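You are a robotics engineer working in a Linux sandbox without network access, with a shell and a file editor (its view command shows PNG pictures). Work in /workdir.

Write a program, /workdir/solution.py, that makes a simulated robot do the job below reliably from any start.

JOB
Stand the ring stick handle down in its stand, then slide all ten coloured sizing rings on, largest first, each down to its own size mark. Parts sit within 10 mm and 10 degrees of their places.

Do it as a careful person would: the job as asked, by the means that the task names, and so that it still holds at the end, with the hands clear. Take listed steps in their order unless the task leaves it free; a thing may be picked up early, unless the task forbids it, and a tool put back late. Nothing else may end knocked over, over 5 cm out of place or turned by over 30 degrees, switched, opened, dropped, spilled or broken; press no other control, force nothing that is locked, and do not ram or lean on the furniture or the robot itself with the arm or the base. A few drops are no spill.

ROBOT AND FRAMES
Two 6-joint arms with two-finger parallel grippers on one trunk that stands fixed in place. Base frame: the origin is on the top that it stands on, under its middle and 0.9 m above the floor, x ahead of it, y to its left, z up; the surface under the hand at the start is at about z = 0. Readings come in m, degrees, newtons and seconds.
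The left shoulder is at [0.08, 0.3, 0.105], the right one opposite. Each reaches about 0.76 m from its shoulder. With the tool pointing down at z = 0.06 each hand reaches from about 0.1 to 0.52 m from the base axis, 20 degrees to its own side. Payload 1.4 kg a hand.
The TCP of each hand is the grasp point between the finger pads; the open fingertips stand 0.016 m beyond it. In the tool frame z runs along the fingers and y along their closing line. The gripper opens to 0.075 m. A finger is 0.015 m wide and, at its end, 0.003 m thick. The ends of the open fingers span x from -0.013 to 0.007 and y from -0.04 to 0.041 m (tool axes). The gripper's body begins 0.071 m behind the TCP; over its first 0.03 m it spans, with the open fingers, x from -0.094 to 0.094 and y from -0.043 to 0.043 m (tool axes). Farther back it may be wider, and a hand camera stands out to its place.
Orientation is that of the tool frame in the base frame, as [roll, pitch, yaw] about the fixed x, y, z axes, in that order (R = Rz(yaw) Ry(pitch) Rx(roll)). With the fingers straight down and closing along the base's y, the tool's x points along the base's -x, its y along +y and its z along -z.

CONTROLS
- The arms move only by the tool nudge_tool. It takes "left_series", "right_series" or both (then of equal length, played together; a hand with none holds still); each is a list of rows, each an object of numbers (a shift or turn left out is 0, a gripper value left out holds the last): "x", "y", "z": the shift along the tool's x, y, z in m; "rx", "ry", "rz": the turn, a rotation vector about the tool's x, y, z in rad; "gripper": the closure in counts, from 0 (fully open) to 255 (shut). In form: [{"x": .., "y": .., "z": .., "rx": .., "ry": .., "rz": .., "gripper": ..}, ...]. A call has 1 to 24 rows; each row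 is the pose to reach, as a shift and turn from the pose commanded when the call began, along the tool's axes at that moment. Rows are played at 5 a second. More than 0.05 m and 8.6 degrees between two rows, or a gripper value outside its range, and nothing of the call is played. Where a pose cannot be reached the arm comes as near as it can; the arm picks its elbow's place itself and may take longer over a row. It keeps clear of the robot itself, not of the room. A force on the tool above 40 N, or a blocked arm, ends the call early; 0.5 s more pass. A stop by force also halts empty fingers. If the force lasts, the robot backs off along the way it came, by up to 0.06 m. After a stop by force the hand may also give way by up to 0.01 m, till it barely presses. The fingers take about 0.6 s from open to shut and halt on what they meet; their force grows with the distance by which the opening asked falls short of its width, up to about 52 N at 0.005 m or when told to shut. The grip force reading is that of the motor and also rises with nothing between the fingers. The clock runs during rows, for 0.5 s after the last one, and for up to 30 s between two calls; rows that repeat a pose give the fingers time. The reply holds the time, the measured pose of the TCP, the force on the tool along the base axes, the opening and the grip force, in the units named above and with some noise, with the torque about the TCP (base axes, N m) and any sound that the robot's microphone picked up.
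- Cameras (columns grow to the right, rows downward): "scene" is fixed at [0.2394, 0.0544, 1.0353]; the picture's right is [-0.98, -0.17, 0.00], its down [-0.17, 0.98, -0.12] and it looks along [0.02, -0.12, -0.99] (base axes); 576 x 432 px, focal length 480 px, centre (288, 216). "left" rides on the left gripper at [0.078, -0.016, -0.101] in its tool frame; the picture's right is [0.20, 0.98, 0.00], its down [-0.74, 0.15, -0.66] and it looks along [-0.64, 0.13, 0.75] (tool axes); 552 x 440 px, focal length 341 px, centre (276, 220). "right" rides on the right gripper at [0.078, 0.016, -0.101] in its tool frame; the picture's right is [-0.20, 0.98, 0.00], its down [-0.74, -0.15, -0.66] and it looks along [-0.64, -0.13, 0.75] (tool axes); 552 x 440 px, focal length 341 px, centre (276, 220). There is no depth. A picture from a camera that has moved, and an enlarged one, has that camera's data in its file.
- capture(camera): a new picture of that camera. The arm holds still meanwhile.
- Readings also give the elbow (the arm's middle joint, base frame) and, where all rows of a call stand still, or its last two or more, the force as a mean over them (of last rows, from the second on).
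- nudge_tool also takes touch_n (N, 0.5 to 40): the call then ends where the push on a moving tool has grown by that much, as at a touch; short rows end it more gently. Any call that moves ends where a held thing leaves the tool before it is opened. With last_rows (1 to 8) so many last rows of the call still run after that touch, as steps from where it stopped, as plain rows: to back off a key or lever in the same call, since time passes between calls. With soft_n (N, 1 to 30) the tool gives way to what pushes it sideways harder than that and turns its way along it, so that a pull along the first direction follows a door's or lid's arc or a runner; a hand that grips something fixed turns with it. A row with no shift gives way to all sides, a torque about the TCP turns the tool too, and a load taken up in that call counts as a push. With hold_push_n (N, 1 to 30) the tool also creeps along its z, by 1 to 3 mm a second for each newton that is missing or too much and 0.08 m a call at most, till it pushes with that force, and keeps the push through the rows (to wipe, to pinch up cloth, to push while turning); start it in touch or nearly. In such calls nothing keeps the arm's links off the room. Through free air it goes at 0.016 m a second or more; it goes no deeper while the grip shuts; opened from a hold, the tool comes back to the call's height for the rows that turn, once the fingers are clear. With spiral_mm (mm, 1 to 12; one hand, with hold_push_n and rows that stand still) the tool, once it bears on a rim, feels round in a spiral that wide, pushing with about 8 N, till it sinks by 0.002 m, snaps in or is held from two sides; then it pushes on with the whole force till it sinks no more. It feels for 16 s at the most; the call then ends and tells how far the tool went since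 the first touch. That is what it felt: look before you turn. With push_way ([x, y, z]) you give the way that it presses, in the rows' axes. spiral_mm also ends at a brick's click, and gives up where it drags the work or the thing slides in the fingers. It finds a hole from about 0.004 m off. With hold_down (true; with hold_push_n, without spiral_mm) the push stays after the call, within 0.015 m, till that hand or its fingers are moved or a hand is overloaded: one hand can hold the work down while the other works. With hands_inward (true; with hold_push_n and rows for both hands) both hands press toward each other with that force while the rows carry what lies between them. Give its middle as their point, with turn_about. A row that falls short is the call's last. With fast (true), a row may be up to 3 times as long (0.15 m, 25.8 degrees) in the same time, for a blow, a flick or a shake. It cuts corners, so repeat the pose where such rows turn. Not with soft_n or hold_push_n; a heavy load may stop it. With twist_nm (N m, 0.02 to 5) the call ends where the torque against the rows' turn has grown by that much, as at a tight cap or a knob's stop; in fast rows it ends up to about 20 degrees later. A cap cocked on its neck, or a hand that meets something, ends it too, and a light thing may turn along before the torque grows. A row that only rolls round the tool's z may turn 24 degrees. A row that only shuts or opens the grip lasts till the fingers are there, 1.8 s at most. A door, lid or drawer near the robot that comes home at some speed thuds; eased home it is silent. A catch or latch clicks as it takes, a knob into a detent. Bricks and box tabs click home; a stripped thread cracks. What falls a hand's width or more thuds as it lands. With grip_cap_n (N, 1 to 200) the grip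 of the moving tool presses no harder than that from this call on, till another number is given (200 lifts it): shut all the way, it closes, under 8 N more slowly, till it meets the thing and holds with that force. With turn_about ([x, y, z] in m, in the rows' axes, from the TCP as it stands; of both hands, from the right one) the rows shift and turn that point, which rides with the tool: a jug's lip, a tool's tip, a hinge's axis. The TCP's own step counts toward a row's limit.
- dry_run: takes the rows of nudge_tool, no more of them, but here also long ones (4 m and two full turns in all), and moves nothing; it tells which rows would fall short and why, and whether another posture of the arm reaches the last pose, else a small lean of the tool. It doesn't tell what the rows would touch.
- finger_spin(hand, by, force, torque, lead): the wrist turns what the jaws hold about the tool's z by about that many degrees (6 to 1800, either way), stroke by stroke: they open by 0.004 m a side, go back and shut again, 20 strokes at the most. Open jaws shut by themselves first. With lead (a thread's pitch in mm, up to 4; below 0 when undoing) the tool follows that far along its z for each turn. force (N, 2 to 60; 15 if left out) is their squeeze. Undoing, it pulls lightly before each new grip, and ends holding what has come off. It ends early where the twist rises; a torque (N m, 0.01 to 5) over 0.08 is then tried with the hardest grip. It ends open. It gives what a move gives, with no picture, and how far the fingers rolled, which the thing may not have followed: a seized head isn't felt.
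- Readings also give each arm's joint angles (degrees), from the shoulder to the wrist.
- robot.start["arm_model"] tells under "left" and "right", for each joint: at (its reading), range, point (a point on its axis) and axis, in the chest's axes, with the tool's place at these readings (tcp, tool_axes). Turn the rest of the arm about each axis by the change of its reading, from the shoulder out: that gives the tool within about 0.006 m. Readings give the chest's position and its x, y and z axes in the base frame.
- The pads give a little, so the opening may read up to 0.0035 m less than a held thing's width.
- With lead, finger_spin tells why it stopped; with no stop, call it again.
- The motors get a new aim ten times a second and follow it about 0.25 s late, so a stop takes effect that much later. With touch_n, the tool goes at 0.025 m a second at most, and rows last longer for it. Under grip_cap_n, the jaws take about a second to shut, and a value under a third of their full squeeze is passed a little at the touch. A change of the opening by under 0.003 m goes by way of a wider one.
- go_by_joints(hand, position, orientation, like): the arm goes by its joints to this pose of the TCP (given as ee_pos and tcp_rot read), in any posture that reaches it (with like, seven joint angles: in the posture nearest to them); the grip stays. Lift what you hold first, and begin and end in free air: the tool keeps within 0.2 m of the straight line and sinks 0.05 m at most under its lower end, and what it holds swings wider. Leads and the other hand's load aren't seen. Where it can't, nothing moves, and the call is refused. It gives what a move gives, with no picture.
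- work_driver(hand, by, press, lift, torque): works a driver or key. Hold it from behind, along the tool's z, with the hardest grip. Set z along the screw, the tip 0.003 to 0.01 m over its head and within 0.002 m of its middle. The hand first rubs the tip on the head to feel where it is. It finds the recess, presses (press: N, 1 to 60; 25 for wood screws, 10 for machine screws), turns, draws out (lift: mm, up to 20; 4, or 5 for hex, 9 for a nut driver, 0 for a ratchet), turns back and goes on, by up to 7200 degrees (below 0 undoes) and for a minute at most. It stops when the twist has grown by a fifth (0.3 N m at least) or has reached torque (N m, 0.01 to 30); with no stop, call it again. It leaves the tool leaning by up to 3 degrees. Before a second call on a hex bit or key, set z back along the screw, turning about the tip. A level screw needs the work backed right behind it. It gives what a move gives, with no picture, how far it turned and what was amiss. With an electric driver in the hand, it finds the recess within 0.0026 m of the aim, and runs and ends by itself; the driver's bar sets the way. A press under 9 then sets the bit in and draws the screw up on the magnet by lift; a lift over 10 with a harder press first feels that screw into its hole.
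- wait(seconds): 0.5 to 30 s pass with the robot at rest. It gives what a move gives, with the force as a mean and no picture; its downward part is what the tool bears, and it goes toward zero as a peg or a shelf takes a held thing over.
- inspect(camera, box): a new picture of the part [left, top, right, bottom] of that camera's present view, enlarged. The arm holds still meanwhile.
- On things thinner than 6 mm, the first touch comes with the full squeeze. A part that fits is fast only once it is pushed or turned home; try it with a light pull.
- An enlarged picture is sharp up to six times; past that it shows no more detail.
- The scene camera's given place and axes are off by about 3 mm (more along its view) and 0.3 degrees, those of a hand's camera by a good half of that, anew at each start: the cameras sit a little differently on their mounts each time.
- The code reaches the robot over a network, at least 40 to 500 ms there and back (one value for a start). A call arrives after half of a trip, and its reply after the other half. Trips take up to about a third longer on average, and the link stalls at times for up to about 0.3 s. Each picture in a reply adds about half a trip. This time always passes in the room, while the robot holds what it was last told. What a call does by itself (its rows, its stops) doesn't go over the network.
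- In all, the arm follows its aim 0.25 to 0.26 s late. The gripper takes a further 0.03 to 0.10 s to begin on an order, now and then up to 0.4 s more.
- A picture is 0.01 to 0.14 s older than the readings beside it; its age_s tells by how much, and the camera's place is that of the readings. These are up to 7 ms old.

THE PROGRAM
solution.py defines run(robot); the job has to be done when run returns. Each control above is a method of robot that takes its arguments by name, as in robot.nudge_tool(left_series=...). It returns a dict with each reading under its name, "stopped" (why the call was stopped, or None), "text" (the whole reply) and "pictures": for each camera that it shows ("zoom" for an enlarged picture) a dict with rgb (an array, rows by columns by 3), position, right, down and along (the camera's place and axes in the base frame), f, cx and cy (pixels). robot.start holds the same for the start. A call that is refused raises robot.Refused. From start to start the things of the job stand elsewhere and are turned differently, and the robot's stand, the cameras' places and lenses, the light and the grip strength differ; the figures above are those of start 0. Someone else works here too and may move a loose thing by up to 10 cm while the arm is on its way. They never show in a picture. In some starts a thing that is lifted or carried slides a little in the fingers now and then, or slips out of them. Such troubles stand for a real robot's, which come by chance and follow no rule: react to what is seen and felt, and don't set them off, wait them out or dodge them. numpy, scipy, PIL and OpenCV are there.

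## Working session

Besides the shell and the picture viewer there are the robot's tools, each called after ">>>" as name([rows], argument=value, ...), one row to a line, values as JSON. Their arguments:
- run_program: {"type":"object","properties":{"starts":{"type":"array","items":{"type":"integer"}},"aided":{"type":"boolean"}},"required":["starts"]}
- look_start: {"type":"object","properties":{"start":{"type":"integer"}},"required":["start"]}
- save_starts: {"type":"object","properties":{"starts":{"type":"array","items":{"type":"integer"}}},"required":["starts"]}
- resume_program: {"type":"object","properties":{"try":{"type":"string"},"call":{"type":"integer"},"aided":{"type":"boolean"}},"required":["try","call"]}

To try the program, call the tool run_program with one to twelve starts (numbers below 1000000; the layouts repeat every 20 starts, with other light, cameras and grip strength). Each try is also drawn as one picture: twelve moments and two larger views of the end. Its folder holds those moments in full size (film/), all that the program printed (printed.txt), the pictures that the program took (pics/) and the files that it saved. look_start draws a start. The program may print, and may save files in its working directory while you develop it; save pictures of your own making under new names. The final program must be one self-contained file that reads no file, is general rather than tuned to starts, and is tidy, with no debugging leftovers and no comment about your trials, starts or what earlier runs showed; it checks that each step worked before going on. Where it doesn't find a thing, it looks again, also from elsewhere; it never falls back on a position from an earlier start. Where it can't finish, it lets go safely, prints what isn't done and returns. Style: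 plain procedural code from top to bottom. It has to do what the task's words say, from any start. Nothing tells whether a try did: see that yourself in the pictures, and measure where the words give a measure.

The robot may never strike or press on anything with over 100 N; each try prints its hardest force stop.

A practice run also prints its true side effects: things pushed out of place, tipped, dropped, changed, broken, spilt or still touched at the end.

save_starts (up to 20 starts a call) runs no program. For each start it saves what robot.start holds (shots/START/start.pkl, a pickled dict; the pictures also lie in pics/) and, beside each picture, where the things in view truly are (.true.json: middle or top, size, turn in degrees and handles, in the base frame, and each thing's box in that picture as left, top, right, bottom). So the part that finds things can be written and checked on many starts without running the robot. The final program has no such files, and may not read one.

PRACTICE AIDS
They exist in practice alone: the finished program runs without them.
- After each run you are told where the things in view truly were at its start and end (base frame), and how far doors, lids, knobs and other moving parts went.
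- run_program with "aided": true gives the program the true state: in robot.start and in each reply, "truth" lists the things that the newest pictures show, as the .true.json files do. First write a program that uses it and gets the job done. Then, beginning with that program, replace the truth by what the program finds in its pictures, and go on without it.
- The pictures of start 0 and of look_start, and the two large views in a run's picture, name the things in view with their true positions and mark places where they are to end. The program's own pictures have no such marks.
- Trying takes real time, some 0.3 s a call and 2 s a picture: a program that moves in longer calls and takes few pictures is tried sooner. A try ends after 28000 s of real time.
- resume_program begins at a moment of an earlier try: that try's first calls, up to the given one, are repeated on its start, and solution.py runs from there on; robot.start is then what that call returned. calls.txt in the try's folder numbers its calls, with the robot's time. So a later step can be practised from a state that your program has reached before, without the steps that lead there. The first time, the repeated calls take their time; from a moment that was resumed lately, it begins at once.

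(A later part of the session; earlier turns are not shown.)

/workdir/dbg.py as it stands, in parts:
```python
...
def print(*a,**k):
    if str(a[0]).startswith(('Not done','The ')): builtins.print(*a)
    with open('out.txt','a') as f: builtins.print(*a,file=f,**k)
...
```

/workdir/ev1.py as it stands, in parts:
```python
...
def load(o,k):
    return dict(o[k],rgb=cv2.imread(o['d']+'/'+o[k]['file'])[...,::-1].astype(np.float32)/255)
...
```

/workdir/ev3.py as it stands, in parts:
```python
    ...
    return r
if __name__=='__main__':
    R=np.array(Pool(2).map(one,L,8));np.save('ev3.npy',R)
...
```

```bash
cd /workdir && sed -n 1500,2032p solution.py
```

```text
    The handle fits closely, so it enters leaning, with one edge first, and comes upright as it sinks.
    The loaded wrist bends a little, so its camera sees the hole aside; the stick is turned to make up for that.
    """
    lean = ENTRY_LEAN * ramp(height, -0.022, -0.005) * unit((job.stand - grasp.arm.root) * [1, 1, 0])
    axes = onto(axes @ grasp.way, unit(grasp.hole - job.stand - 0.16 * (UP + lean))) @ axes
    return inverse(grasp.arm, grasp.hole + height * UP - axes @ handle_end(grasp), axes)


def plan_stick(job, tip, axis):
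    """The grasp and the tool's axes over the stand that leave the arm the most room, if possible ones not tried yet.

    The axes are None where the grasp only serves to move the stick to a better place.
    """
    plans = [(-np.inf, None, None)]
    for grasp in stick_grasps(job, tip, axis):
        plans.append((joint_margin(grasp.arm, grasp.q) - 200, grasp, None))
        empty = copy(grasp.arm)
        empty.load = empty.load[:0]
        for heading in range(0, 360, 5):
            axes = rot("z", heading) @ onto(grasp.way, -UP)
            postures = [upright_posture(job, grasp, axes, height) for height in (0.035, -0.055)]
            room = joint_margin(empty, grasp.q, *postures)
            gap = min(clearance(job, empty, q)[0] for q in postures) if room > 2 else 0
            if gap > 0.005 and in_view(hand_view(job, empty, postures[0]), job.stand, 20):
                repeats = sum(abs(postures[0] - other).max() < 30 for other in job.entries)
                cost = 0.7 * max(grasp.tilt - 32, 0) + 12 * ramp(gap, 0.025, 0) + 10 * repeats
                plans.append((room - cost, grasp, axes))
    return max(plans, key=itemgetter(0))[1:]


def holds_stick(arm):
    return 0.012 < arm.width < 0.028


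def take_stick(job, grasp):
    """Go over the stick, check that it is still there, take it and lift it."""
    arm, (tip, axis) = grasp.arm, job.stick
    point, end = tip + STICK_BALANCE * axis, tip + STICK_LENGTH * axis
    if not travel(job, arm, swung(arm, grasp.q, grasp.hold, 0.05, SHOULDER)):
        return False
    pic = look(job, arm, end - 0.04 * axis, 0.09)
    seen, _, score = fit_outline(pic, partial(handle_lines, side=arm.side), end, [axis], 0.008, 0.01)
    shift = halfway_in_depth(pic, seen, end) - end
    if score < 0.55:
        return False
    line_up(job, arm, grasp.hold, point + shift, SHOULDER, 0.002)
    touch_down(job, arm, grasp.hold, point[2] + min(shift[2], 0))
    set_fingers(job, arm, 0)
    if not holds_stick(arm):
        set_fingers(job, arm, STICK_OPENING)
    else:
        grasp.way = axis @ forward(arm, angles(arm))[1]
        arm.weight = STICK_WEIGHT
        arm.load = np.array([[*(grasp.hold + (from_tip - STICK_BALANCE) * grasp.way), 0.014]
                             for from_tip in np.linspace(0.01, 0.278, 13)])
    swing(job, arm, grasp.hold, 0.1, SHOULDER, 0.4)
    return holds_stick(arm)


def gap_from_the_side(job, arm, gap, sight, way, reach):
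    """The gap from the hole to the handle's end is unsure along a sight line: fix it with the idle hand's camera."""
    pic = look(job, other_arm(job, arm), job.stand + gap / 2, 0.08)
    hole, _, hole_score = fit_outline(pic, neck_lines, job.stand, [UP], 0.012, 0.01)
    hole = halfway_in_depth(pic, hole, job.stand)
    end, _, end_score = fit_outline(pic, handle_side_lines, hole + gap, [way], reach, 0.01)
    met = meeting([gap, end - hole], [sight, end - pic["position"]])
    agrees = np.linalg.norm(np.cross(met - gap, unit(sight))) < 0.0008
    return met if agrees and min(hole_score, end_score) > 0.42 else gap


def sight_handle(job, grasp, reach):
    """Look for where the held stick lies in the hand and where the stand's hole is; returns whether both are seen."""
    arm = grasp.arm
    tcp, axes = forward(arm, angles(arm))
    expected, way = tcp + axes @ handle_end(grasp), axes @ grasp.way
    pic = look(job, arm, expected, 0.09)
    leans = [axes @ rot("y", pitch) @ grasp.way for pitch in np.linspace(-500, 500, 7) * reach]
    fits = [fit_outline(pic, partial(handle_lines, side=arm.side), expected + slid * way, leans, reach, 0.02)
            for slid in np.linspace(-1, 2, 4) * reach]
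    end, way, end_score = max(fits, key=itemgetter(2))
    bright = dict(pic, rgb=3 * pic["rgb"])
    hole, _, hole_score = fit_outline(bright, partial(mouth_lines, side=arm.side), grasp.hole, [UP], reach, 0.01)
    if end_score < 0.45:
        return False
    end = at_height(pic, end, np.clip(expected[2], end[2] - 0.005, end[2] + 0.005))
    if hole_score > 0.42:
        grasp.hole = at_height(pic, hole, STAND_TOP)
    if hole_score > 0.42 and grasp.watched:
        end = grasp.hole + gap_from_the_side(job, arm, end - grasp.hole, end - pic["position"], way, 0.6 * reach)
    grasp.way = way @ axes
    grasp.hold = (end - tcp) @ axes - (STICK_LENGTH - STICK_BALANCE) * grasp.way
    return hole_score > 0.42


def aim_handle(job, grasp, axes):
    """Bring the handle's end close over the hole, its low edge well inside; returns whether both are seen."""
    arm = grasp.arm
    follow(job, arm, [upright_posture(job, grasp, axes, 0.026)], 0.3)
    lowered = swung(arm, arm.reading, handle_end(grasp), 0.01, SHOULDER)
    grasp.watched = watch(job, arm, [arm.reading, lowered], job.stand)
    if not (holds_stick(arm) and sight_handle(job, grasp, 0.012)):
        return False
    follow(job, arm, [upright_posture(job, grasp, axes, 0.012)], 0.3)
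    for tolerance in (0.001, 0.0006, 0.0006, 0.0007, 0.0008):
        if not (holds_stick(arm) and sight_handle(job, grasp, 0.004)):
            return False
        target = grasp.hole + 0.0011 * unit(forward(arm, angles(arm))[1] @ grasp.way * [1, 1, 0])
        lined_up = line_up(job, arm, handle_end(grasp), target, SHOULDER, tolerance)
        if height_of(arm, handle_end(grasp)) > STAND_TOP + 0.009:
            swing(job, arm, handle_end(grasp), STAND_TOP + 0.005, SHOULDER, 0.1, free=False)
        elif lined_up:
            break
    return True


def sink_handle(job, grasp):
    """Lower the stick step by step for as long as it follows; returns how far below the rim its end got."""
    arm, end = grasp.arm, handle_end(grasp)
    swing(job, arm, end, grasp.hole[2] - 0.01, SHOULDER, 0.08, free=False)
    axes = forward(arm, angles(arm))[1]
    for depth in (0.017, 0.026, 0.04, HOLE_DEPTH + 0.01):
        follow(job, arm, [upright_posture(job, grasp, axes, -depth)], 0.1, free=False)
        if height_of(arm, end) > grasp.hole[2] - 0.6 * depth + 0.001:
            break
    return grasp.hole[2] - height_of(arm, end)


def lower_into_stand(job, grasp, axes):
    """Set the handle into the hole; where it meets the rim instead, note its length from that and aim again."""
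    entry = upright_posture(job, grasp, axes, 0.035)
    if entry is not None:
        job.entries.append(entry)
    if not travel(job, grasp.arm, entry, 0.6):
        return False
    anchor(job, grasp.arm, grasp.arm.command)
    for _ in range(8):
        if not holds_stick(grasp.arm):
            break
        if aim_handle(job, grasp, axes):
            depth = sink_handle(job, grasp)
            if 0.6 * HOLE_DEPTH < depth < HOLE_DEPTH + 0.0065:
                return True
            if depth < 0.006:
                grasp.hold = grasp.hold - depth * grasp.way
            way_out = [upright_posture(job, grasp, axes, height) for height in (0.01, 0.035)]
            follow(job, grasp.arm, way_out, 0.2, free=False)
    return False


def lay_stick_down(job, grasp):
    """Look for a bare stretch of the bench and lay the held stick there, if possible so that it can be stood up."""
    arm, (tip, axis) = grasp.arm, job.stick
    point, taken = tip + STICK_BALANCE * axis, forward(arm, grasp.q)[1]
    if park(job, 0.6):
        survey(job, overview(job))
    taken = onto(taken @ grasp.way, axis) @ taken
    turns = [rot("z", degrees) for degrees in sorted(range(-165, 181, 15), key=abs)]
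    for spot, about in [*product(free_spots(job, point, point[2]), turns), (point, turns[0])]:
        axes, ends = about @ taken, spot + np.outer([-STICK_BALANCE, STICK_LENGTH - STICK_BALANCE], about @ axis)
        q = inverse(arm, spot - axes @ grasp.hold, axes)
        suits = (joint_margin(arm, q) > 8 and room_at(job, np.linspace(*ends, 20)).min() > 0.04
                 and plan_stick(job, ends[0], about @ axis)[1] is not None)
        last_choice = spot is point and q is not None
        if (suits or last_choice) and travel(job, arm, swung(arm, q, grasp.hold, 0.07, SHOULDER), 0.6):
            touch_down(job, arm, grasp.hold, spot[2])
            let_go(job, arm, STICK_OPENING)
            swing(job, arm, grasp.hold, 0.06, SHOULDER, 0.4)
            return
    lower_and_let_go(job, arm)


def stand_stick(job):
    """Get the stick into its stand, handle down."""
    for _ in range(6):
        if search(job, "stand", "stick") <= FOUND:
            break
        for arm in job.arms:
            set_fingers(job, arm, STICK_OPENING)
        grasp, axes = plan_stick(job, *job.stick)
        if grasp is None:
            break
        if take_stick(job, grasp) and axes is not None and lower_into_stand(job, grasp, axes):
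            let_go(job, grasp.arm, 0.055)
            back_away(job, grasp.arm, 0.07)
        elif holds_stick(grasp.arm):
            lay_stick_down(job, grasp)
        else:
            let_go(job, grasp.arm, STICK_OPENING)
        job.tip = tip_over(job.stand)
        if not park(job):
            break
        if locate_tip(job):
            return True
        job.tip = None
    return False


# ---------------------------------------------------------------- the rings

PICK_TILT = 45
SLIDE_TILT = 65
HOVER = 0.015
SEATED = RING_HALF + 0.009
CARRY_GRIP = 15
SLIDE_GRIP = 3


def crowding(job, arm, q, name):
    """How deep the hand, with a margin, would reach into the low things on the bench other than this ring."""
    centres, radii = arm_balls(arm, q)
    low = centres[:, 2] - 1.4 * radii
    centres, radii, low = centres[low < 0.04] * [1, 1, 0], radii[low < 0.04], low[low < 0.04]
    things = [(beyond_boards(job.boards, centres), BOARD_TOP), (job.clutter.query(centres)[0], 0.04),
              (np.linalg.norm((centres - job.stand)[:, :2], axis=1) - STAND_RADIUS, STAND_TOP - HOLE_DEPTH)]
    things += [(np.linalg.norm((centres - ring)[:, :2], axis=1) - outer_radius(other), ring[2] + RING_HALF)
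               for other, ring in job.rings.items() if other != name]
    return max(np.minimum(1.4 * radii - gaps, top - low).max(initial=0) for gaps, top in things)


def threading_posture(job, grip, tilt, depth, back=0.0):
    """The posture that has the held ring this far down the stick, or the hand drawn back from there."""
    bearing = bearing_from(grip.arm, job.tip)
    axes = leaning(bearing, tilt)
    return inverse(grip.arm, job.tip - rot("z", bearing) @ [back, 0, depth] - axes @ grip.hold, axes)


def threading_tilt(job, grip):
    """How far off level the held ring is at best over the stick's tip, and the hand's tilt for that."""
    tilts = [tilt for tilt in range(39, SLIDE_TILT, 2)
             if joint_margin(grip.arm, threading_posture(job, grip, tilt, -0.024)) > 3]
    return min([(angle_between(leaning(0, tilt) @ grip.axis, UP), tilt) for tilt in tilts], default=(90, SLIDE_TILT))


def bench_postures(job, grip, place):
    """The postures that have this grip's ring a little over a place on the bench, each with a cost."""
    arm, options = copy(grip.arm), []
    arm.width = grip.opening
    for aside in range(-100, 101, 10):
        axes = leaning(bearing_from(arm, place) + aside, grip.tilt)
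        q = inverse(arm, place - axes @ grip.hold, axes)
        if joint_margin(arm, q) > 4:
            postures = q, swung(arm, q, grip.hold, place[2] + 0.03, SHOULDER)
            room, gap = joint_margin(arm, *postures), min(clearance(job, arm, each)[0] for each in postures)
            if room > 4 and gap > 0.004:
                # Near its own foot the hand comes down aslant, and a finger must not come in over the ring.
                descent = levers(arm, q, grip.hold)[:, SHOULDER]
                slant = abs(descent @ axes[:, 1] / descent[2])
                options.append((0.3 * abs(aside) + max(15 - room, 0) + 150 * ramp(gap, 0.028, 0) ** 2
                                + 80 * ramp(slant, 0.3, 0.6) + 8000 * crowding(job, arm, q, grip.name), postures[1]))
    return options


def go_over(job, grip, q, place):
    """Go to a posture over a place, provided that the hand can come down on the place from there."""
    return travel(job, grip.arm, q, 0.8, [swung(grip.arm, q, grip.hold, place[2] - 0.014, SHOULDER)])


def ring_plans(job, name, place):
    """Ways to take a ring: their cost, the grip and the posture over the ring.

    A hand that takes the ring with its fingers leaning forward can hold it level over the stick's tip.
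    Any other grip only serves to move the ring to a better place.
    """
    plans = []
    for arm in job.arms:
        for tilt in (PICK_TILT, 40, 25, 10):
            axes = leaning(0, tilt)
            grip = SimpleNamespace(arm=arm, name=name, tilt=tilt, hold=hold_point(axes, RING_HALF), axis=axes[2],
                                   opening=2 * outer_radius(name) + 0.015)
            askew, grip.lean = threading_tilt(job, grip)
            stretch = ramp(np.linalg.norm((job.tip - arm.root)[:2]), 0.38, 0.45)
            extra = 2.5 * askew + 10 * stretch if askew < 15 else 100
            plans += [(cost + extra, grip, q) for cost, q in bench_postures(job, grip, place)]
    return plans


def holding(grip):
    return abs(grip.arm.width + 0.001 - 2 * outer_radius(grip.name)) < 0.003


def reach_for_ring(job, name, tried):
    """Bring an open hand over a ring, if possible in a way not tried yet; returns the grip that it is to take, or None.

    The fingers have to close along a leaning ring's level diameter, or they would flip it.
    """
    lean = lean_of(job, name)
    plans = [(cost + 40 * sum(abs(q - other).max() < 15 for other in tried)
              + 1500 * (forward(grip.arm, q)[1][:, 1] @ lean) ** 2, grip, q)
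             for cost, grip, q in ring_plans(job, name, job.rings[name])]
    for cost, grip, q in sorted(plans, key=itemgetter(0)):
        if abs(grip.arm.width - grip.opening) > 0.002:
            set_fingers(job, grip.arm, grip.opening)
        if go_over(job, grip, q, job.rings[name]):
            tried.append(q)
            return grip
        if not park(job):
            break
    return None


def sight_loose_ring(pic, name, place, rim_axis):
    """Middle and axis of a ring near a place, which lies flat, leans or stands on its rim; None where it is gone."""
    wall, tries = name, [[UP], [unit(UP + slope * way) for slope in (0.25, 0.5) for way in circle(UP, 12)] + [UP]]
    if rim_axis is not None:
        wall, tries = None, [[rot("z", degrees) @ rim_axis for degrees in range(-20, 21, 10)]]
    for axes in tries:
        centre, axis, score = fit_outline(pic, partial(ring_lines, name=name), place, axes, 0.01, wall=wall)
        if score > 0.66:
            break
    # The wall mirrors the bench, so a clear outline needs only little of the ring's own colour.
    if score < 0.52 or paint_share(pic, name, centre, axis) < np.interp(score, (0.55, 0.72), (0.12, 0.02)):
        return None
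    return halfway_in_depth(pic, centre, place), axis


def take_ring(job, grip):
    """From over a ring, check that it is still there, take it and lift it."""
    arm, name, place = grip.arm, grip.name, job.rings[grip.name]
    pic = look(job, arm, place, 0.06)
    seen = sight_loose_ring(pic, name, place, job.on_rim.get(name))
    if seen is None:
        return False
    centre, axis = seen
    line_up(job, arm, grip.hold, centre, SHOULDER, 0.0016)
    touch_down(job, arm, grip.hold, centre[2])
    tcp, tool = forward(arm, angles(arm))
    grip.lay_flat = angle_between(axis, UP) < 12
    grip.axis = (UP if grip.lay_flat else axis) @ tool
    grip.hold = grip.hold + ((centre - tcp - tool @ grip.hold) * [1, 1, 0]) @ tool * [1, 0, 1]
    set_fingers(job, arm, 0, CARRY_GRIP)
    if not holding(grip):
        set_fingers(job, arm, grip.opening)
    arm.load = np.array([[*grip.hold, outer_radius(name)]])
    swing(job, arm, grip.hold, place[2] + 0.03, SHOULDER, 0.4)
    return holding(grip)


def sight_held_ring(pic, grip):
    """Middle, axis and score of the ring between the pads, which mostly sits as it was taken."""
    tcp, axes = forward(grip.arm, angles(grip.arm))
    expected, fits = tcp + axes @ (grip.hold * [1, 0, 1]), []
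    for turned in (0, -12, 12, -24, 24):
        leans = [axes @ rot("y", turned + pitch) @ grip.axis for pitch in (-4, 0, 4)]
        centre, axis, score = fit_outline(pic, partial(ring_lines, name=grip.name), expected, leans, (0.003, 0.007),
                                          0.04, grip.name)
        merit = score + 0.5 * paint_share(pic, grip.name, centre, axis) + 0.08 * (turned == 0)
        fits.append((merit, halfway_in_depth(pic, centre, expected), axis, score))
        if fits[0][3] > 0.62:
            break
    return max(fits, key=itemgetter(0))[1:]


def sight_tip(job, grip):
    """Measure the held ring against the tip with both hands' cameras; returns whether all is seen and agrees."""
    arm, name, expected = grip.arm, grip.name, tip_over(job.stand)
    tcp, axes = forward(arm, angles(arm))
    between = (expected + tcp + axes @ grip.hold) / 2 - 0.004 * UP
    own, side = (look(job, each, between, 0.06) for each in (arm, other_arm(job, arm)))
    ring, axis, ring_score = sight_held_ring(own, grip)
    tip, _, tip_score = fit_outline(own, tip_lines, expected, [UP], 0.011, 0.01, "steel")
    tip_aside, _, tip_aside_score = fit_outline(side, tip_lines, expected, [UP], 0.011, 0.01, "steel")
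    tip, tip_aside = crossing(own, tip, side, tip_aside), crossing(side, tip_aside, own, tip)
    ring_aside, _, ring_aside_score = fit_outline(side, partial(gripped_ring_lines, name=name), ring + tip_aside - tip,
                                                  [axis], 0.011, 0.01, name if name in HUES else None)
    ring, ring_aside = crossing(own, ring, side, ring_aside), crossing(side, ring_aside, own, ring)
    discord = (tip_aside - ring_aside) - (tip - ring)
    if min(ring_score, tip_score, ring_aside_score, tip_aside_score) < 0.46 or np.linalg.norm(discord) > 0.007:
        return False
    grip.hold, grip.axis, job.tip = (ring - tcp) @ axes, axis @ axes, tip + discord / 2
    return True


def aim_ring(job, grip):
    """Line the held ring up with the tip; returns whether a last look finds it so."""
    leeway = inner_radius(grip.name) - TIP_RADIUS
    for share in (0.33, 0.33, 0.4, 0.5, 0.65):
        if not (holding(grip) and sight_tip(job, grip)):
            break
        if line_up(job, grip.arm, grip.hold - RING_HALF * grip.axis, job.tip, ELBOW, share * leeway):
            return True
    return False


def thread_ring(job, grip):
    """Bring the held ring over the stick's tip and a little way down it."""
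    arm = grip.arm
    askew, tilt = threading_tilt(job, grip)
    approaches = [threading_posture(job, grip, tilt, -0.024, back) for back in (0.04, 0.02, 0)]
    if askew > 18 or not any(holding(grip) and travel(job, arm, q, 0.7) for q in approaches):
        return False
    anchor(job, arm, arm.command)
    for _ in range(8):
        askew, grip.lean = threading_tilt(job, grip)
        if askew > 22 or not holding(grip):
            break
        postures = [sliding_posture(job, grip, depth) for depth in np.linspace(-HOVER, mark_depth(grip.name), 4)]
        if not watch(job, arm, postures, job.tip):
            break
        follow(job, arm, [sliding_posture(job, grip, -0.022), postures[0]], 0.3)
        if aim_ring(job, grip):
            swing(job, arm, grip.hold, job.tip[2] - 0.01, ELBOW, 0.08, free=False)
            if height_of(arm, grip.hold) < job.tip[2] - 0.003:
                return holding(grip)
        swing(job, arm, grip.hold, job.tip[2] + 0.022, ELBOW, 0.2, free=False)
    back_away(job, arm, 0.05)
    return False


def sliding_posture(job, grip, depth, back=0.0):
    """The posture this far down the stick: lower down, the hand lies flatter so that the stick passes its body."""
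    mark = mark_depth(grip.name)
    flattest = max(grip.lean, np.interp(mark, (0.06, 0.095), (PICK_TILT, SLIDE_TILT)))
    return threading_posture(job, grip, np.interp(depth, (0.015, min(mark, 0.08)), (grip.lean, flattest)), depth, back)


def slide_ring(job, grip, depth, force):
    """Lead the ring down the stick to a depth with a light grip, then let go and draw back."""
    arm = grip.arm
    set_fingers(job, arm, 0, force)
    depths = np.linspace(job.tip[2] - height_of(arm, grip.hold), depth, 16)[1:]
    follow(job, arm, [sliding_posture(job, grip, each) for each in depths], 0.25, free=False)
    let_go(job, arm, 0.05)
    back_away(job, arm, 0.05)


def height_over_mark(job, arm, name):
    """How far over its mark the middle of a ring sits on the stick, or None where this hand doesn't see it there."""
    mark = job.tip - mark_depth(name) * UP
    if np.linalg.norm(forward(arm, angles(arm))[0] - mark) > 0.12:
        return None
    pic = look(job, arm, mark + 0.02 * UP, 0.09)
    shape, found = partial(worn_ring_lines, name=name), []
    for lift in np.arange(-0.002, 0.06, 0.008):
        centre, axis, score = fit_outline(pic, shape, mark + lift * UP, [UP], 0.006, wall=name)
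        paint = paint_share(pic, name, centre, axis)
        # Bare steel passes for white, so that ring has to be told by its outline.
        if (score > 0.54 and paint > 0.2) or (paint > 0.5 and name != "white"):
            on_stick = on_plane(pic, project(pic, centre), mark, (mark - pic["position"]) * [1, 1, 0])
            found.append((score + 0.7 * paint, on_stick[2] - mark[2]))
    return max(found)[1] if found else None


def seat_ring(job, grip):
    """Look for the ring on the stick and push it down again while it hangs high.

    Returns how far over its mark it ends, or None where it isn't on the stick.
    """
    arm, mark = grip.arm, mark_depth(grip.name)
    height = np.inf
    for pushes in range(4):
        before, height = height, height_over_mark(job, arm, grip.name)
        for rise in (0.015, 0.04, 0.065):
            if height is None and travel(job, arm, sliding_posture(job, grip, mark - rise, 0.05)):
                height = height_over_mark(job, arm, grip.name)
        if height is None or height < RING_HALF + 0.004 or before - 0.001 < height < SEATED or pushes == 3:
            break
        follow(job, arm, [sliding_posture(job, grip, mark - height, back) for back in (0.04, 0.02, 0)], 0.3)
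        slide_ring(job, grip, mark + 0.004, SLIDE_GRIP * (pushes + 2))
    return height


def set_ring_down(job, grip):
    """Lay the held ring flat on the bench, where a hand can take it well."""
    arm, name = grip.arm, grip.name
    grip.tilt = max(range(0, PICK_TILT + 1, 5), key=lambda tilt: abs(leaning(0, tilt)[2] @ grip.axis))
    for limit, spot in product((15, 60, np.inf), free_spots(job, job.rings.pop(name), RING_HALF)):
        if not holding(grip):
            let_go(job, arm, grip.opening)
            return
        cost, q = min(bench_postures(job, grip, spot), key=itemgetter(0), default=(np.inf, None))
        suits = cost < limit and any(plan[0] < limit for plan in ring_plans(job, name, spot))
        if suits and go_over(job, grip, q, spot):
            job.rings[name] = spot
            touch_down(job, arm, grip.hold, RING_HALF)
            let_go(job, arm, grip.opening)
            follow(job, arm, [q], 0.4)
            return
    lower_and_let_go(job, arm)


def place_ring(job, name):
    """Get one ring onto the stick and down to its mark."""
    tried = []
    for _ in range(10):
        grip = reach_for_ring(job, name, tried) if park(job) and locate_tip(job) and locate_ring(job, name) else None
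        if grip is None:
            break
        if not take_ring(job, grip):
            let_go(job, grip.arm, grip.opening)
            continue
        if grip.lay_flat and thread_ring(job, grip):
            # The ring's own weight takes it the last bit and settles it level, where the fingers would cock it.
            slide_ring(job, grip, mark_depth(name) - RING_HALF - 0.01, SLIDE_GRIP)
        elif holding(grip):
            set_ring_down(job, grip)
            continue
        else:
            let_go(job, grip.arm, 0.05)
        height = seat_ring(job, grip)
        if height is not None:
            job.rings.pop(name, None)
            return height < SEATED
    return False


# ---------------------------------------------------------------- the job

def get_ready(job):
    """Clear the view, look over the bench and calibrate the arms on what lies there."""
    take_readings(job, job.robot.start)
    for arm in job.arms:
        anchor(job, arm, arm.reading)
    park(job)
    above = overview(job)
    job.tint = find_tint(above)
    above["rgb"] *= job.tint
    survey(job, above)
    return calibrate(job, above)


def run(robot):
    job = SimpleNamespace(robot=robot, arms=[make_arm("left", 1), make_arm("right", -1)], stand=None, tip=None,
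                          loose=list(SIZES), on_rim={}, entries=[], scene_error=np.zeros(6), tint=1.0,
                          chance=np.random.default_rng(0))
    standing = get_ready(job) and stand_stick(job)
    while standing and job.loose and place_ring(job, job.loose[0]):
        job.loose.pop(0)
    if not park(job):
        print("Not done: the hands are not clear of the work.")
    if not standing or not locate_tip(job):
        print("Not done: the stick is not seen standing in its stand.")
    if job.loose:
        print("Not done: these rings are not at their marks:", ", ".join(job.loose))
```

```bash
cd /workdir && head -5 runs/051_start227/calls.txt | cut -c1-300; echo ...; sed -n 200,260p runs/051_start227/calls.txt | cut -c1-220; echo; cat runs/05[01]_*/calls.txt | grep -i -c -E "thud|slip|left the|stopp|blocked|click"; grep -n -A22 "^def set_fingers" solution.py; grep -n -A14 "^def let_go" solution.py
```

```text
1 0.8 s go_by_joints
2 1.6 s go_by_joints
3 1.8 s dry_run
4 6.7 s nudge_tool
5 7.5 s go_by_joints
...
200 266.0 s nudge_tool
201 267.2 s nudge_tool
202 268.5 s nudge_tool
203 269.7 s nudge_tool
204 270.9 s nudge_tool
205 272.2 s nudge_tool
206 273.4 s nudge_tool
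207 273.5 s inspect
208 274.5 s inspect
209 276.0 s nudge_tool
210 276.2 s inspect
211 277.1 s inspect
212 280.7 s nudge_tool
213 285.6 s nudge_tool
214 288.8 s nudge_tool
215 292.5 s nudge_tool
216 296.6 s nudge_tool
217 297.6 s nudge_tool
218 299.4 s nudge_tool
219 302.9 s nudge_tool
220 303.0 s dry_run
221 308.5 s nudge_tool
222 309.3 s go_by_joints
223 309.5 s dry_run
224 313.1 s nudge_tool
225 316.9 s nudge_tool
226 317.7 s go_by_joints
227 317.9 s inspect
228 318.1 s inspect
229 318.3 s inspect
230 320.4 s nudge_tool
231 320.5 s dry_run
232 323.9 s nudge_tool
233 327.1 s nudge_tool
234 327.2 s inspect
235 329.3 s nudge_tool
236 330.5 s nudge_tool
237 331.8 s nudge_tool
238 334.4 s nudge_tool
239 335.4 s nudge_tool
240 337.9 s nudge_tool
241 340.5 s nudge_tool
242 340.7 s dry_run
243 343.9 s nudge_tool
244 347.2 s nudge_tool
245 348.0 s go_by_joints
246 348.5 s dry_run
247 351.7 s nudge_tool
248 354.8 s nudge_tool
249 357.8 s nudge_tool
250 357.9 s inspect
251 358.1 s inspect
252 360.5 s nudge_tool
253 360.6 s inspect
254 360.8 s inspect
255 362.6 s nudge_tool
256 363.9 s nudge_tool
257 365.1 s nudge_tool
258 365.3 s inspect
259 365.5 s inspect
260 369.5 s nudge_tool

0
923:def set_fingers(job, arm, width, force=200):
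924-    row = {"gripper": float(np.clip(255 * (1 - width / OPENING), 0, 255))}
925-    take_readings(job, job.robot.nudge_tool(**{arm.hand + "_series": [row] * 4}, grip_cap_n=force))
926-
927-
928-def straight(arm, q, tcp, axes, step=0.01):
929-    """Joint angles along the straight line from a posture to a pose, or None where it leaves the arm's reach."""
930-    start, first = forward(arm, q)
931-    twist = Rotation.from_matrix(axes @ first.T).as_rotvec()
932-    count = int(max(np.linalg.norm(tcp - start), 0.15 * np.linalg.norm(twist)) / step) + 1
933-    path = [inverse(arm, start + share * (tcp - start), turn(share * twist) @ first)
934-            for share in np.linspace(0, 1, count + 1)[1:]]
935-    return path if joint_margin(arm, *path) > 0 else None
936-
937-
938-def tool_point(arm, q, point):
939-    tcp, axes = forward(arm, q)
940-    return tcp + axes @ point
941-
942-
943-def height_of(arm, point):
944-    return tool_point(arm, angles(arm), point)[2]
945-
1096:def let_go(job, arm, width):
1097-    arm.weight, arm.load = 0.0, np.zeros((0, 4))
1098-    relax(job, arm)
1099-    set_fingers(job, arm, width)
1100-
1101-
1102-def lower_and_let_go(job, arm):
1103-    """As a last resort, lower what a hand holds straight down, as far as there is room, and let go of it."""
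1104-    tcp, axes = forward(arm, angles(arm))
1105-    for drop in np.arange(0.01, clearance(job, arm, angles(arm))[1] + 0.005, 0.01):
1106-        q = inverse(arm, tcp - drop * UP, axes)
1107-        if joint_margin(arm, q) < 2 or clearance(job, arm, q)[0] < 0.005 or not follow(job, arm, [q], 0.3):
1108-            break
1109-    let_go(job, arm, STICK_OPENING)
1110-
```

```bash
cd /workdir && ls runs/051_start227/pics | wc -l; ls runs/051_start227/pics | head -20; f=$(ls runs/051_start227/pics/*.json | tail -1); cat $f | head -c 700; echo; grep -n -A22 "^def locate_tip" solution.py; grep -n -A32 "^def locate_ring" solution.py; grep -n -A22 "^def look(" solution.py
```

```text
394
000_left.json
000_left.png
000_right.json
000_right.png
000_scene.json
000_scene.png
011_scene.json
011_scene.png
012_zoom.json
012_zoom.png
013_zoom.json
013_zoom.png
014_zoom.json
014_zoom.png
015_zoom.json
015_zoom.png
016_zoom.json
016_zoom.png
017_zoom.json
017_zoom.png
{"position": [0.0313, 0.0419, 0.9772], "right": [-0.2082, -0.9781, 0.0], "down": [-0.9349, 0.199, -0.294], "along": [0.2876, -0.0612, -0.9558], "f": 3560.7, "cx": 828.0, "cy": 660.0, "age_s": 0.091}
1446:def locate_tip(job):
1447-    """Check from above that the stick stands upright in its stand, and note where its tip is."""
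1448-    for anew in (False, True):
1449-        stand = find_stand(overview(job), BENCH)[0] if anew else job.stand
1450-        expected = tip_over(stand)
1451-        pic = from_above(job, expected, 0.08)
1452-        tip, score = find_tip(pic, expected, 0.03)
1453-        if score > SURE:
1454-            job.tip, job.stand = tip, stand + tip - expected
1455-            return True
1456-    return False
1457-
1458-
1459-def room_at(job, points):
1460-    """How far points of the bench are from the nearest thing on it; zero where the scene camera doesn't see them."""
1461-    room = [job.clutter.query(points)[0], beyond_boards(job.boards, points) + 0.01,
1462-            np.linalg.norm(points - job.stand, axis=1) - 0.08]
1463-    room += [np.linalg.norm(points - ring, axis=1) for ring in job.rings.values()]
1464-    return np.min(room, 0) * in_view(job.robot.start["pictures"]["scene"], points, 25)
1465-
1466-
1467-def free_spots(job, near, height):
1468-    """Points at a height over bare places of the bench, the nearest first."""
1422:def locate_ring(job, name):
1423-    """Check that a ring lies where it was last seen, or else search for it, lying flat or standing on its rim."""
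1424-    stood = job.on_rim.pop(name, None)
1425-    if name in job.rings:
1426-        pic = from_above(job, job.rings[name], 0.22)
1427-        top, score = find_rings(pic, box_around(job.rings[name], 0.04), [name])[name]
1428-        if score > SURE and np.linalg.norm(top - job.rings[name]) < 0.012:
1429-            job.rings[name] = resting_place(pic, job.boards, top)
1430-            return True
1431-    score = search(job, name)
1432-    if score <= (SURE if stood is None else FOUND):
1433-        place, axis, rim_score = find_ring_on_rim(overview(job), name)
1434-        if rim_score > score:
1435-            job.rings[name], job.on_rim[name] = place + BOARD_TOP * UP * (beyond_boards(job.boards, place) < 0), axis
1436-            return True
1437-    return score > FOUND
1438-
1439-
1440-def lean_of(job, name):
1441-    """The level way toward which a ring's axis leans, on its rim or over a board's edge; zero where it lies flat."""
1442-    gaps = beyond_boards(job.boards, job.rings[name] + 0.001 * circle(UP))
1443-    return job.on_rim.get(name, circle(UP)[gaps.argmax()] * (-0.001 < gaps.mean() < outer_radius(name) + 0.002))
1444-
1445-
1446-def locate_tip(job):
1447-    """Check from above that the stick stands upright in its stand, and note where its tip is."""
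1448-    for anew in (False, True):
1449-        stand = find_stand(overview(job), BENCH)[0] if anew else job.stand
1450-        expected = tip_over(stand)
1451-        pic = from_above(job, expected, 0.08)
1452-        tip, score = find_tip(pic, expected, 0.03)
1453-        if score > SURE:
1454-            job.tip, job.stand = tip, stand + tip - expected
1137:def look(job, arm, point=None, size=None):
1138-    """A picture of a hand's camera with its calibrated place, enlarged round a point if one is given."""
1139-    if point is None:
1140-        pic = job.robot.capture(camera=arm.hand)["pictures"][arm.hand]
1141-    else:
1142-        box = zoom_box(hand_view(job, arm, angles(arm)), point, size)
1143-        pic = job.robot.inspect(camera=arm.hand, box=box)["pictures"]["zoom"]
1144-    return dict(balanced(pic), **camera_pose(arm, angles(arm)))
1145-
1146-
1147-def from_above(job, point, size):
1148-    """An enlarged picture of the scene camera round a point."""
1149-    pose = scene_pose(job, job.scene_error)
1150-    box = zoom_box(dict(job.robot.start["pictures"]["scene"], **pose), point, size)
1151-    return evened(dict(job.robot.inspect(camera="scene", box=box)["pictures"]["zoom"], **pose), job.tint)
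1152-
1153-
1154-def side_views(job, arm, point, other_eye):
1155-    """Postures that show a point from near by, a little above and across another camera's view, the best first.
1156-
1157-    A view like the one that the hand already has comes late, so that a second try sees another background.
1158-    """
1159-    options, present = [], point - camera_pose(arm, angles(arm))["position"]
```

```bash
cd /workdir && cat > count_tries.py <<'E'
import json,glob,numpy as np,sys
for d in sorted(glob.glob('runs/05[01]_*')):
    sc=np.array(json.load(open(d+'/pics/000_scene.json'))['position'])
    seq=[]
    for f in sorted(glob.glob(d+'/pics/*_zoom.json')):
        j=json.load(open(f)); p=np.array(j['position'])
        if np.linalg.norm(p-sc)<0.01:
            w=576/j['f']
            seq.append('T' if w<0.17 else 'r' if w<0.33 else 'o')
        else:
            seq.append('_' if p[2]<0.2 else 'h')
    s=''.join(seq)
    print(d[5:],s.count('T'),s[s.index('T')-30:].replace('T',' T'))
E
python3 count_tries.py
```

```text
Traceback (most recent call last):
  File "/workdir/count_tries.py", line 13, in <module>
    print(d[5:],s.count('T'),s[s.index('T')-30:].replace('T',' T'))
                               ~~~~~~~^^^^^
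ValueError: substring not found
```

```bash
cd /workdir && python3 - <<'E'
import json,glob,numpy as np
d='runs/051_start229'
sc=np.array(json.load(open(d+'/pics/000_scene.json'))['position'])
out=[]
for f in sorted(glob.glob(d+'/pics/*_zoom.json')):
    j=json.load(open(f)); p=np.array(j['position'])
    out.append(('S%d'%j['f']) if np.linalg.norm(p-sc)<0.01 else 'h%.2f'%p[2])
print(' '.join(out[-70:]))
E
sed -n 1120,1136p solution.py
```

```text
h0.14 S2822 S2257 h0.05 h0.34 h0.38 h0.34 h0.38 h0.15 S2822 S2308 h0.05 h0.34 h0.36 h0.34 h0.36 h0.16 S2822 S2133 h0.05 h0.34 h0.39 h0.34 h0.39 h0.18 S2822 S2133 h0.06 h0.35 h0.39 h0.35 h0.39 h0.20 S2822 S2100 h0.06 h0.35 h0.36 h0.35 h0.36 h0.35 h0.36 h0.21 S2822 S2116 h0.06 h0.35 h0.37 h0.35 h0.37 h0.24 S2822 S2150 h0.05 h0.34 h0.36 h0.34 h0.36 h0.26 S2822 S1972 h0.06 h0.34 h0.38 h0.34 h0.38 h0.34 h0.38 h0.29 S2822
    return False


# ---------------------------------------------------------------- looking

def zoom_box(pic, point, size):
    """The part of a camera's view that shows a thing of this size round a point."""
    whole = np.array(pic["rgb"].shape[1::-1], float)
    part = whole * np.clip(size * scale_at(pic, point) / whole[1], 1 / 6, 1)
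    corner = np.clip(project(pic, point) - part / 2, 0, whole - part)
    return [int(round(edge)) for edge in (*corner, *(corner + part))]


def hand_view(job, arm, q):
    return dict(job.robot.start["pictures"][arm.hand], **camera_pose(arm, q))
```

```bash
cd /workdir && cat > count_tries.py <<'E'
import json,glob,numpy as np
for d in sorted(glob.glob('runs/05[01]_*')):
    sc=np.array(json.load(open(d+'/pics/000_scene.json'))['position'])
    js=[json.load(open(f)) for f in sorted(glob.glob(d+'/pics/*_zoom.json'))]
    ft=js[-1]['f']; seq=[]
    for j in js:
        p=np.array(j['position'])
        if np.linalg.norm(p-sc)<0.01:
            seq.append('T' if abs(j['f']-ft)<1 and abs(j['cx']-js[-1]['cx'])<25 and abs(j['cy']-js[-1]['cy'])<25 else 's')
        else:
            seq.append('P' if p[2]<0.10 else '^' if p[2]>0.315 else 'v')
    s=''.join(seq)
    print(d[5:],'tip checks',s.count('T'),s[s.index('T')-22:].replace('T',' T'))
E
python3 count_tries.py
```

```text
050_start212 tip checks 12 sssssssssssssssP^vvvvv T TsP^^^^v TsP^^^^v TsP^^^^v TsP^^v TsP^^^^v TsP^^^^v TsP^^v TsP^^^^v TsP^^^^^^v TsP^^^^^^^^v T
050_start213 tip checks 13 sssssssssssssP^vvvvvvv T TsP^^^^v TsP^^^^v TsP^^v TsP^^v TsP^^^^^^v TsP^^^^v TsP^^^^v TsP TsP^^^^v TsP^^^^^^v TsP^^^^^^v T
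050_start214 tip checks 13 sssssssssssssssv^v^vvv T TsP^^^^v TsP^^v TsP TsP^^^^v TsP^^^^v TsP^^v TsP^^^^v TsP^^^^v TsP^^^^v TsP^^^^v TsP^^^^v T
050_start215 tip checks 12 sssssssssssssP^vvvvvvv T TsP^^^^v TsP^^^^v TsP^^^^v TsP^^^^v TsPvv^vv TsP^^^^v TsP^^^^v TsP^^^^v TsP^^^^^^v TsP^^^^^^^^v T
050_start216 tip checks 12 sssssssssP^vvvvv^vvvvv T TsP^^^^v TsP^^^^v TsP^^^^v TsP^^^^v TsP^^^^v TsP^^^^^^^^v TsP^^^^v TsP^^^^^^v TsP^^^^^^^^v TsP^^^^v T
050_start217 tip checks 12 sssssssP^v^vvv^v^vvvvv T TsP^^^^v TsP^^^^v TsP^^^^^^^^v TsP^^^^^^v TsP^^^^v TsP^^^^^^v TsP^^^^^^v TsP^^^^v TsP^^^^v TsP^^^^^^v T
050_start218 tip checks 14 sssssssssssssP^v^vvvvv T TsP^v^vv TsP^^^^v TsP^^^^v TsP^^^^v TsP^^^^v TsP^v^vv TsP^^^^v TsP TsP TsP^^^^^^v TsP^^^^v TsP^^^^v T
050_start219 tip checks 12 sssssssssssssP^v^vvvvv T TsPv^^^v TsP^^^^v TsP^^^^^^v TsP^^^^v TsP^^^^^^v TsP^^^^v TsP^^^^v TsP^^^^v TsP^^^^^^v TsP^^^^v T
050_start220 tip checks 12 sssssssssssssssP^v^vvv T TsP^^^^v TsP^^^^v TsP^^^^v TsP^^^^v TsP^^^^^^v TsP^^^^v TsP^^^^^^v TsP^^^^v TsP^^^^v TsP^^^^^^v T
050_start221 tip checks 12 ssssssssssssssssP^vvvv T TsP^^^^v TsP^^^^v TsP^^^^v TsP^^v TsP^^^^v TsP^^^^v TsP^^^^v TsP^^^^v TsP^^v TsP^^^^v T
051_start222 tip checks 13 ssssssssssssssP^vvvvvv T TsP^^^^v TsP^^^^^^v TsP^v^vv TsP^^^^v TsP^^^^v TsP^^^^v TsP^^^^^^v TsP^^^^^^v TsP TsP^^^^^^v TsP^^^^v T
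051_start223 tip checks 12 vvssssssssssssssssP^vv T TsP^^^^v TsP^^^^v TsP^^^^v TsP^^^^vv TsP^^^^v TsP^^^^^^v TsP^^^^^^v TsP^^^^^^v TsP^^^^v TsP^^^^v T
051_start224 tip checks 13 sssssssssP^v^vvvvvvvvv T TsP^^^^v TsP^^^^v TsP^^^^v TsP^^^^v TsP TsP^^^^v TsP^^^^v TsP^^^^v TsP^^^^v TsP^^^^v TsP^^^^v T
051_start225 tip checks 12 sssssssssssssssP^vvvvv T TsP^^^^v TsP^^v TsP^^v TsP^^^^v TsPv^v^v^v TsP^^^^v TsP^^^^v TsP^^^^v TsP^^^^v TsP^^^^v T
051_start226 tip checks 12 sssssssssP^vvvvvvvvvvv T TsPv^v^v TsPvv^vv TsPv^v^v TsPv^^^^^v TsPv^v^v^v TsPv^v^v TsPv^v^v^vvv TsPv^^^v TsPvvvvv TsPv^v^v^v^v T
051_start227 tip checks 17 sssssssssssP^PvPvPvPvP T TsP^^^^^^v TsP^^^^v TsP^^^^v TsP^^^^^^v TsP TsP TsP TsP TsP TsP^^^^v TsP^^^^v TsP^^^^v TsP^^^^^^v TsP^^^^v TsP^^^^^^v T
051_start228 tip checks 14 vvvvvssssssssssssssssP Tssssssssssssssss TssssssssssssssssP^v^vvv^v^vvvvv T TsP^^^^v TsP^^^^v TsP^^^^v TsP^^^^v TsP^^^^v TsP^^v TsP^^^^v TsP^^^^v TsP^^^^^^v TsP^^^^v T
051_start229 tip checks 12 vssssssssssssssssP^^vv T TsP^^^^v TsP^^^^v TsP^^^^v TsP^^^^v TsP^^^^v TsP^^^^v TsP^^^^^^v TsP^^^^v TsP^^^^v TsP^^^^^^v T
051_start230 tip checks 12 sssssP^vvvv^vvvv^PvPvP T TsP^^v TsP^^^^v TsP^^v TsP^^v TsP^^^^v TsP^^^^v TsP^^^^v TsP^^^^v TsP^^^^v TsP^^^^v T
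051_start231 tip checks 12 sssssssssssssP^vvvvvvv T TsP^^^^v TsP^^^^v TsP^^^^v TsP^^^^v TsssssssssssssssssP^^^^v TsP^^^^v TsP^^^^v TsP^^^^v TsP^^^^v TsP^^^^v T
```

```bash
cd /workdir && cat > retry_sheet.py <<'E'
import json,glob,numpy as np,cv2,sys
def groups(d):
    sc=np.array(json.load(open(d+'/pics/000_scene.json'))['position'])
    fs=sorted(glob.glob(d+'/pics/*_zoom.json')); js=[json.load(open(f)) for f in fs]
    ft=js[-1]['f']; G=[[]]
    for f,j in zip(fs,js):
        p=np.array(j['position'])
        if np.linalg.norm(p-sc)<0.01:
            k='T' if abs(j['f']-ft)<1 and abs(j['cx']-js[-1]['cx'])<25 and abs(j['cy']-js[-1]['cy'])<25 else 's'
        else: k='P' if p[2]<0.10 else 'h'
        if k=='T': G.append([])
        G[-1].append((k,f[:-5]+'.png'))
    return G
def tile(f,k):
    im=cv2.imread(f); h,w=im.shape[:2]
    if k=='s': im=im[h//4:3*h//4,w//4:3*w//4]
    im=cv2.resize(im,(320,250),interpolation=cv2.INTER_AREA)
    cv2.putText(im,f.split('start')[1][:3]+' '+f.split('/')[-1][:3],(4,16),0,0.55,(0,0,255),2)
    return im
if __name__=='__main__':
    cols=[]
    for d in sys.argv[2:]:
        G=groups(d); prev=False
        for g in G:
            s=''.join(k for k,_ in g); miss=s=='TsP'
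            if (miss or prev) and len(g)>2:
                i=s.index('P'); cols.append(np.vstack([tile(g[1][1],'s'),tile(g[i][1],'P')]))
            prev=miss
    while len(cols)%6: cols.append(cols[0]*0)
    cv2.imwrite(sys.argv[1],np.vstack([np.hstack(cols[i:i+6]) for i in range(0,len(cols),6)]))
E
python3 retry_sheet.py /tmp/retry227.png runs/051_start227; python3 retry_sheet.py /tmp/retry_others.png runs/050_start213 runs/050_start214 runs/051_start222 runs/051_start224 runs/050_start218
```

```text
(no output)
```

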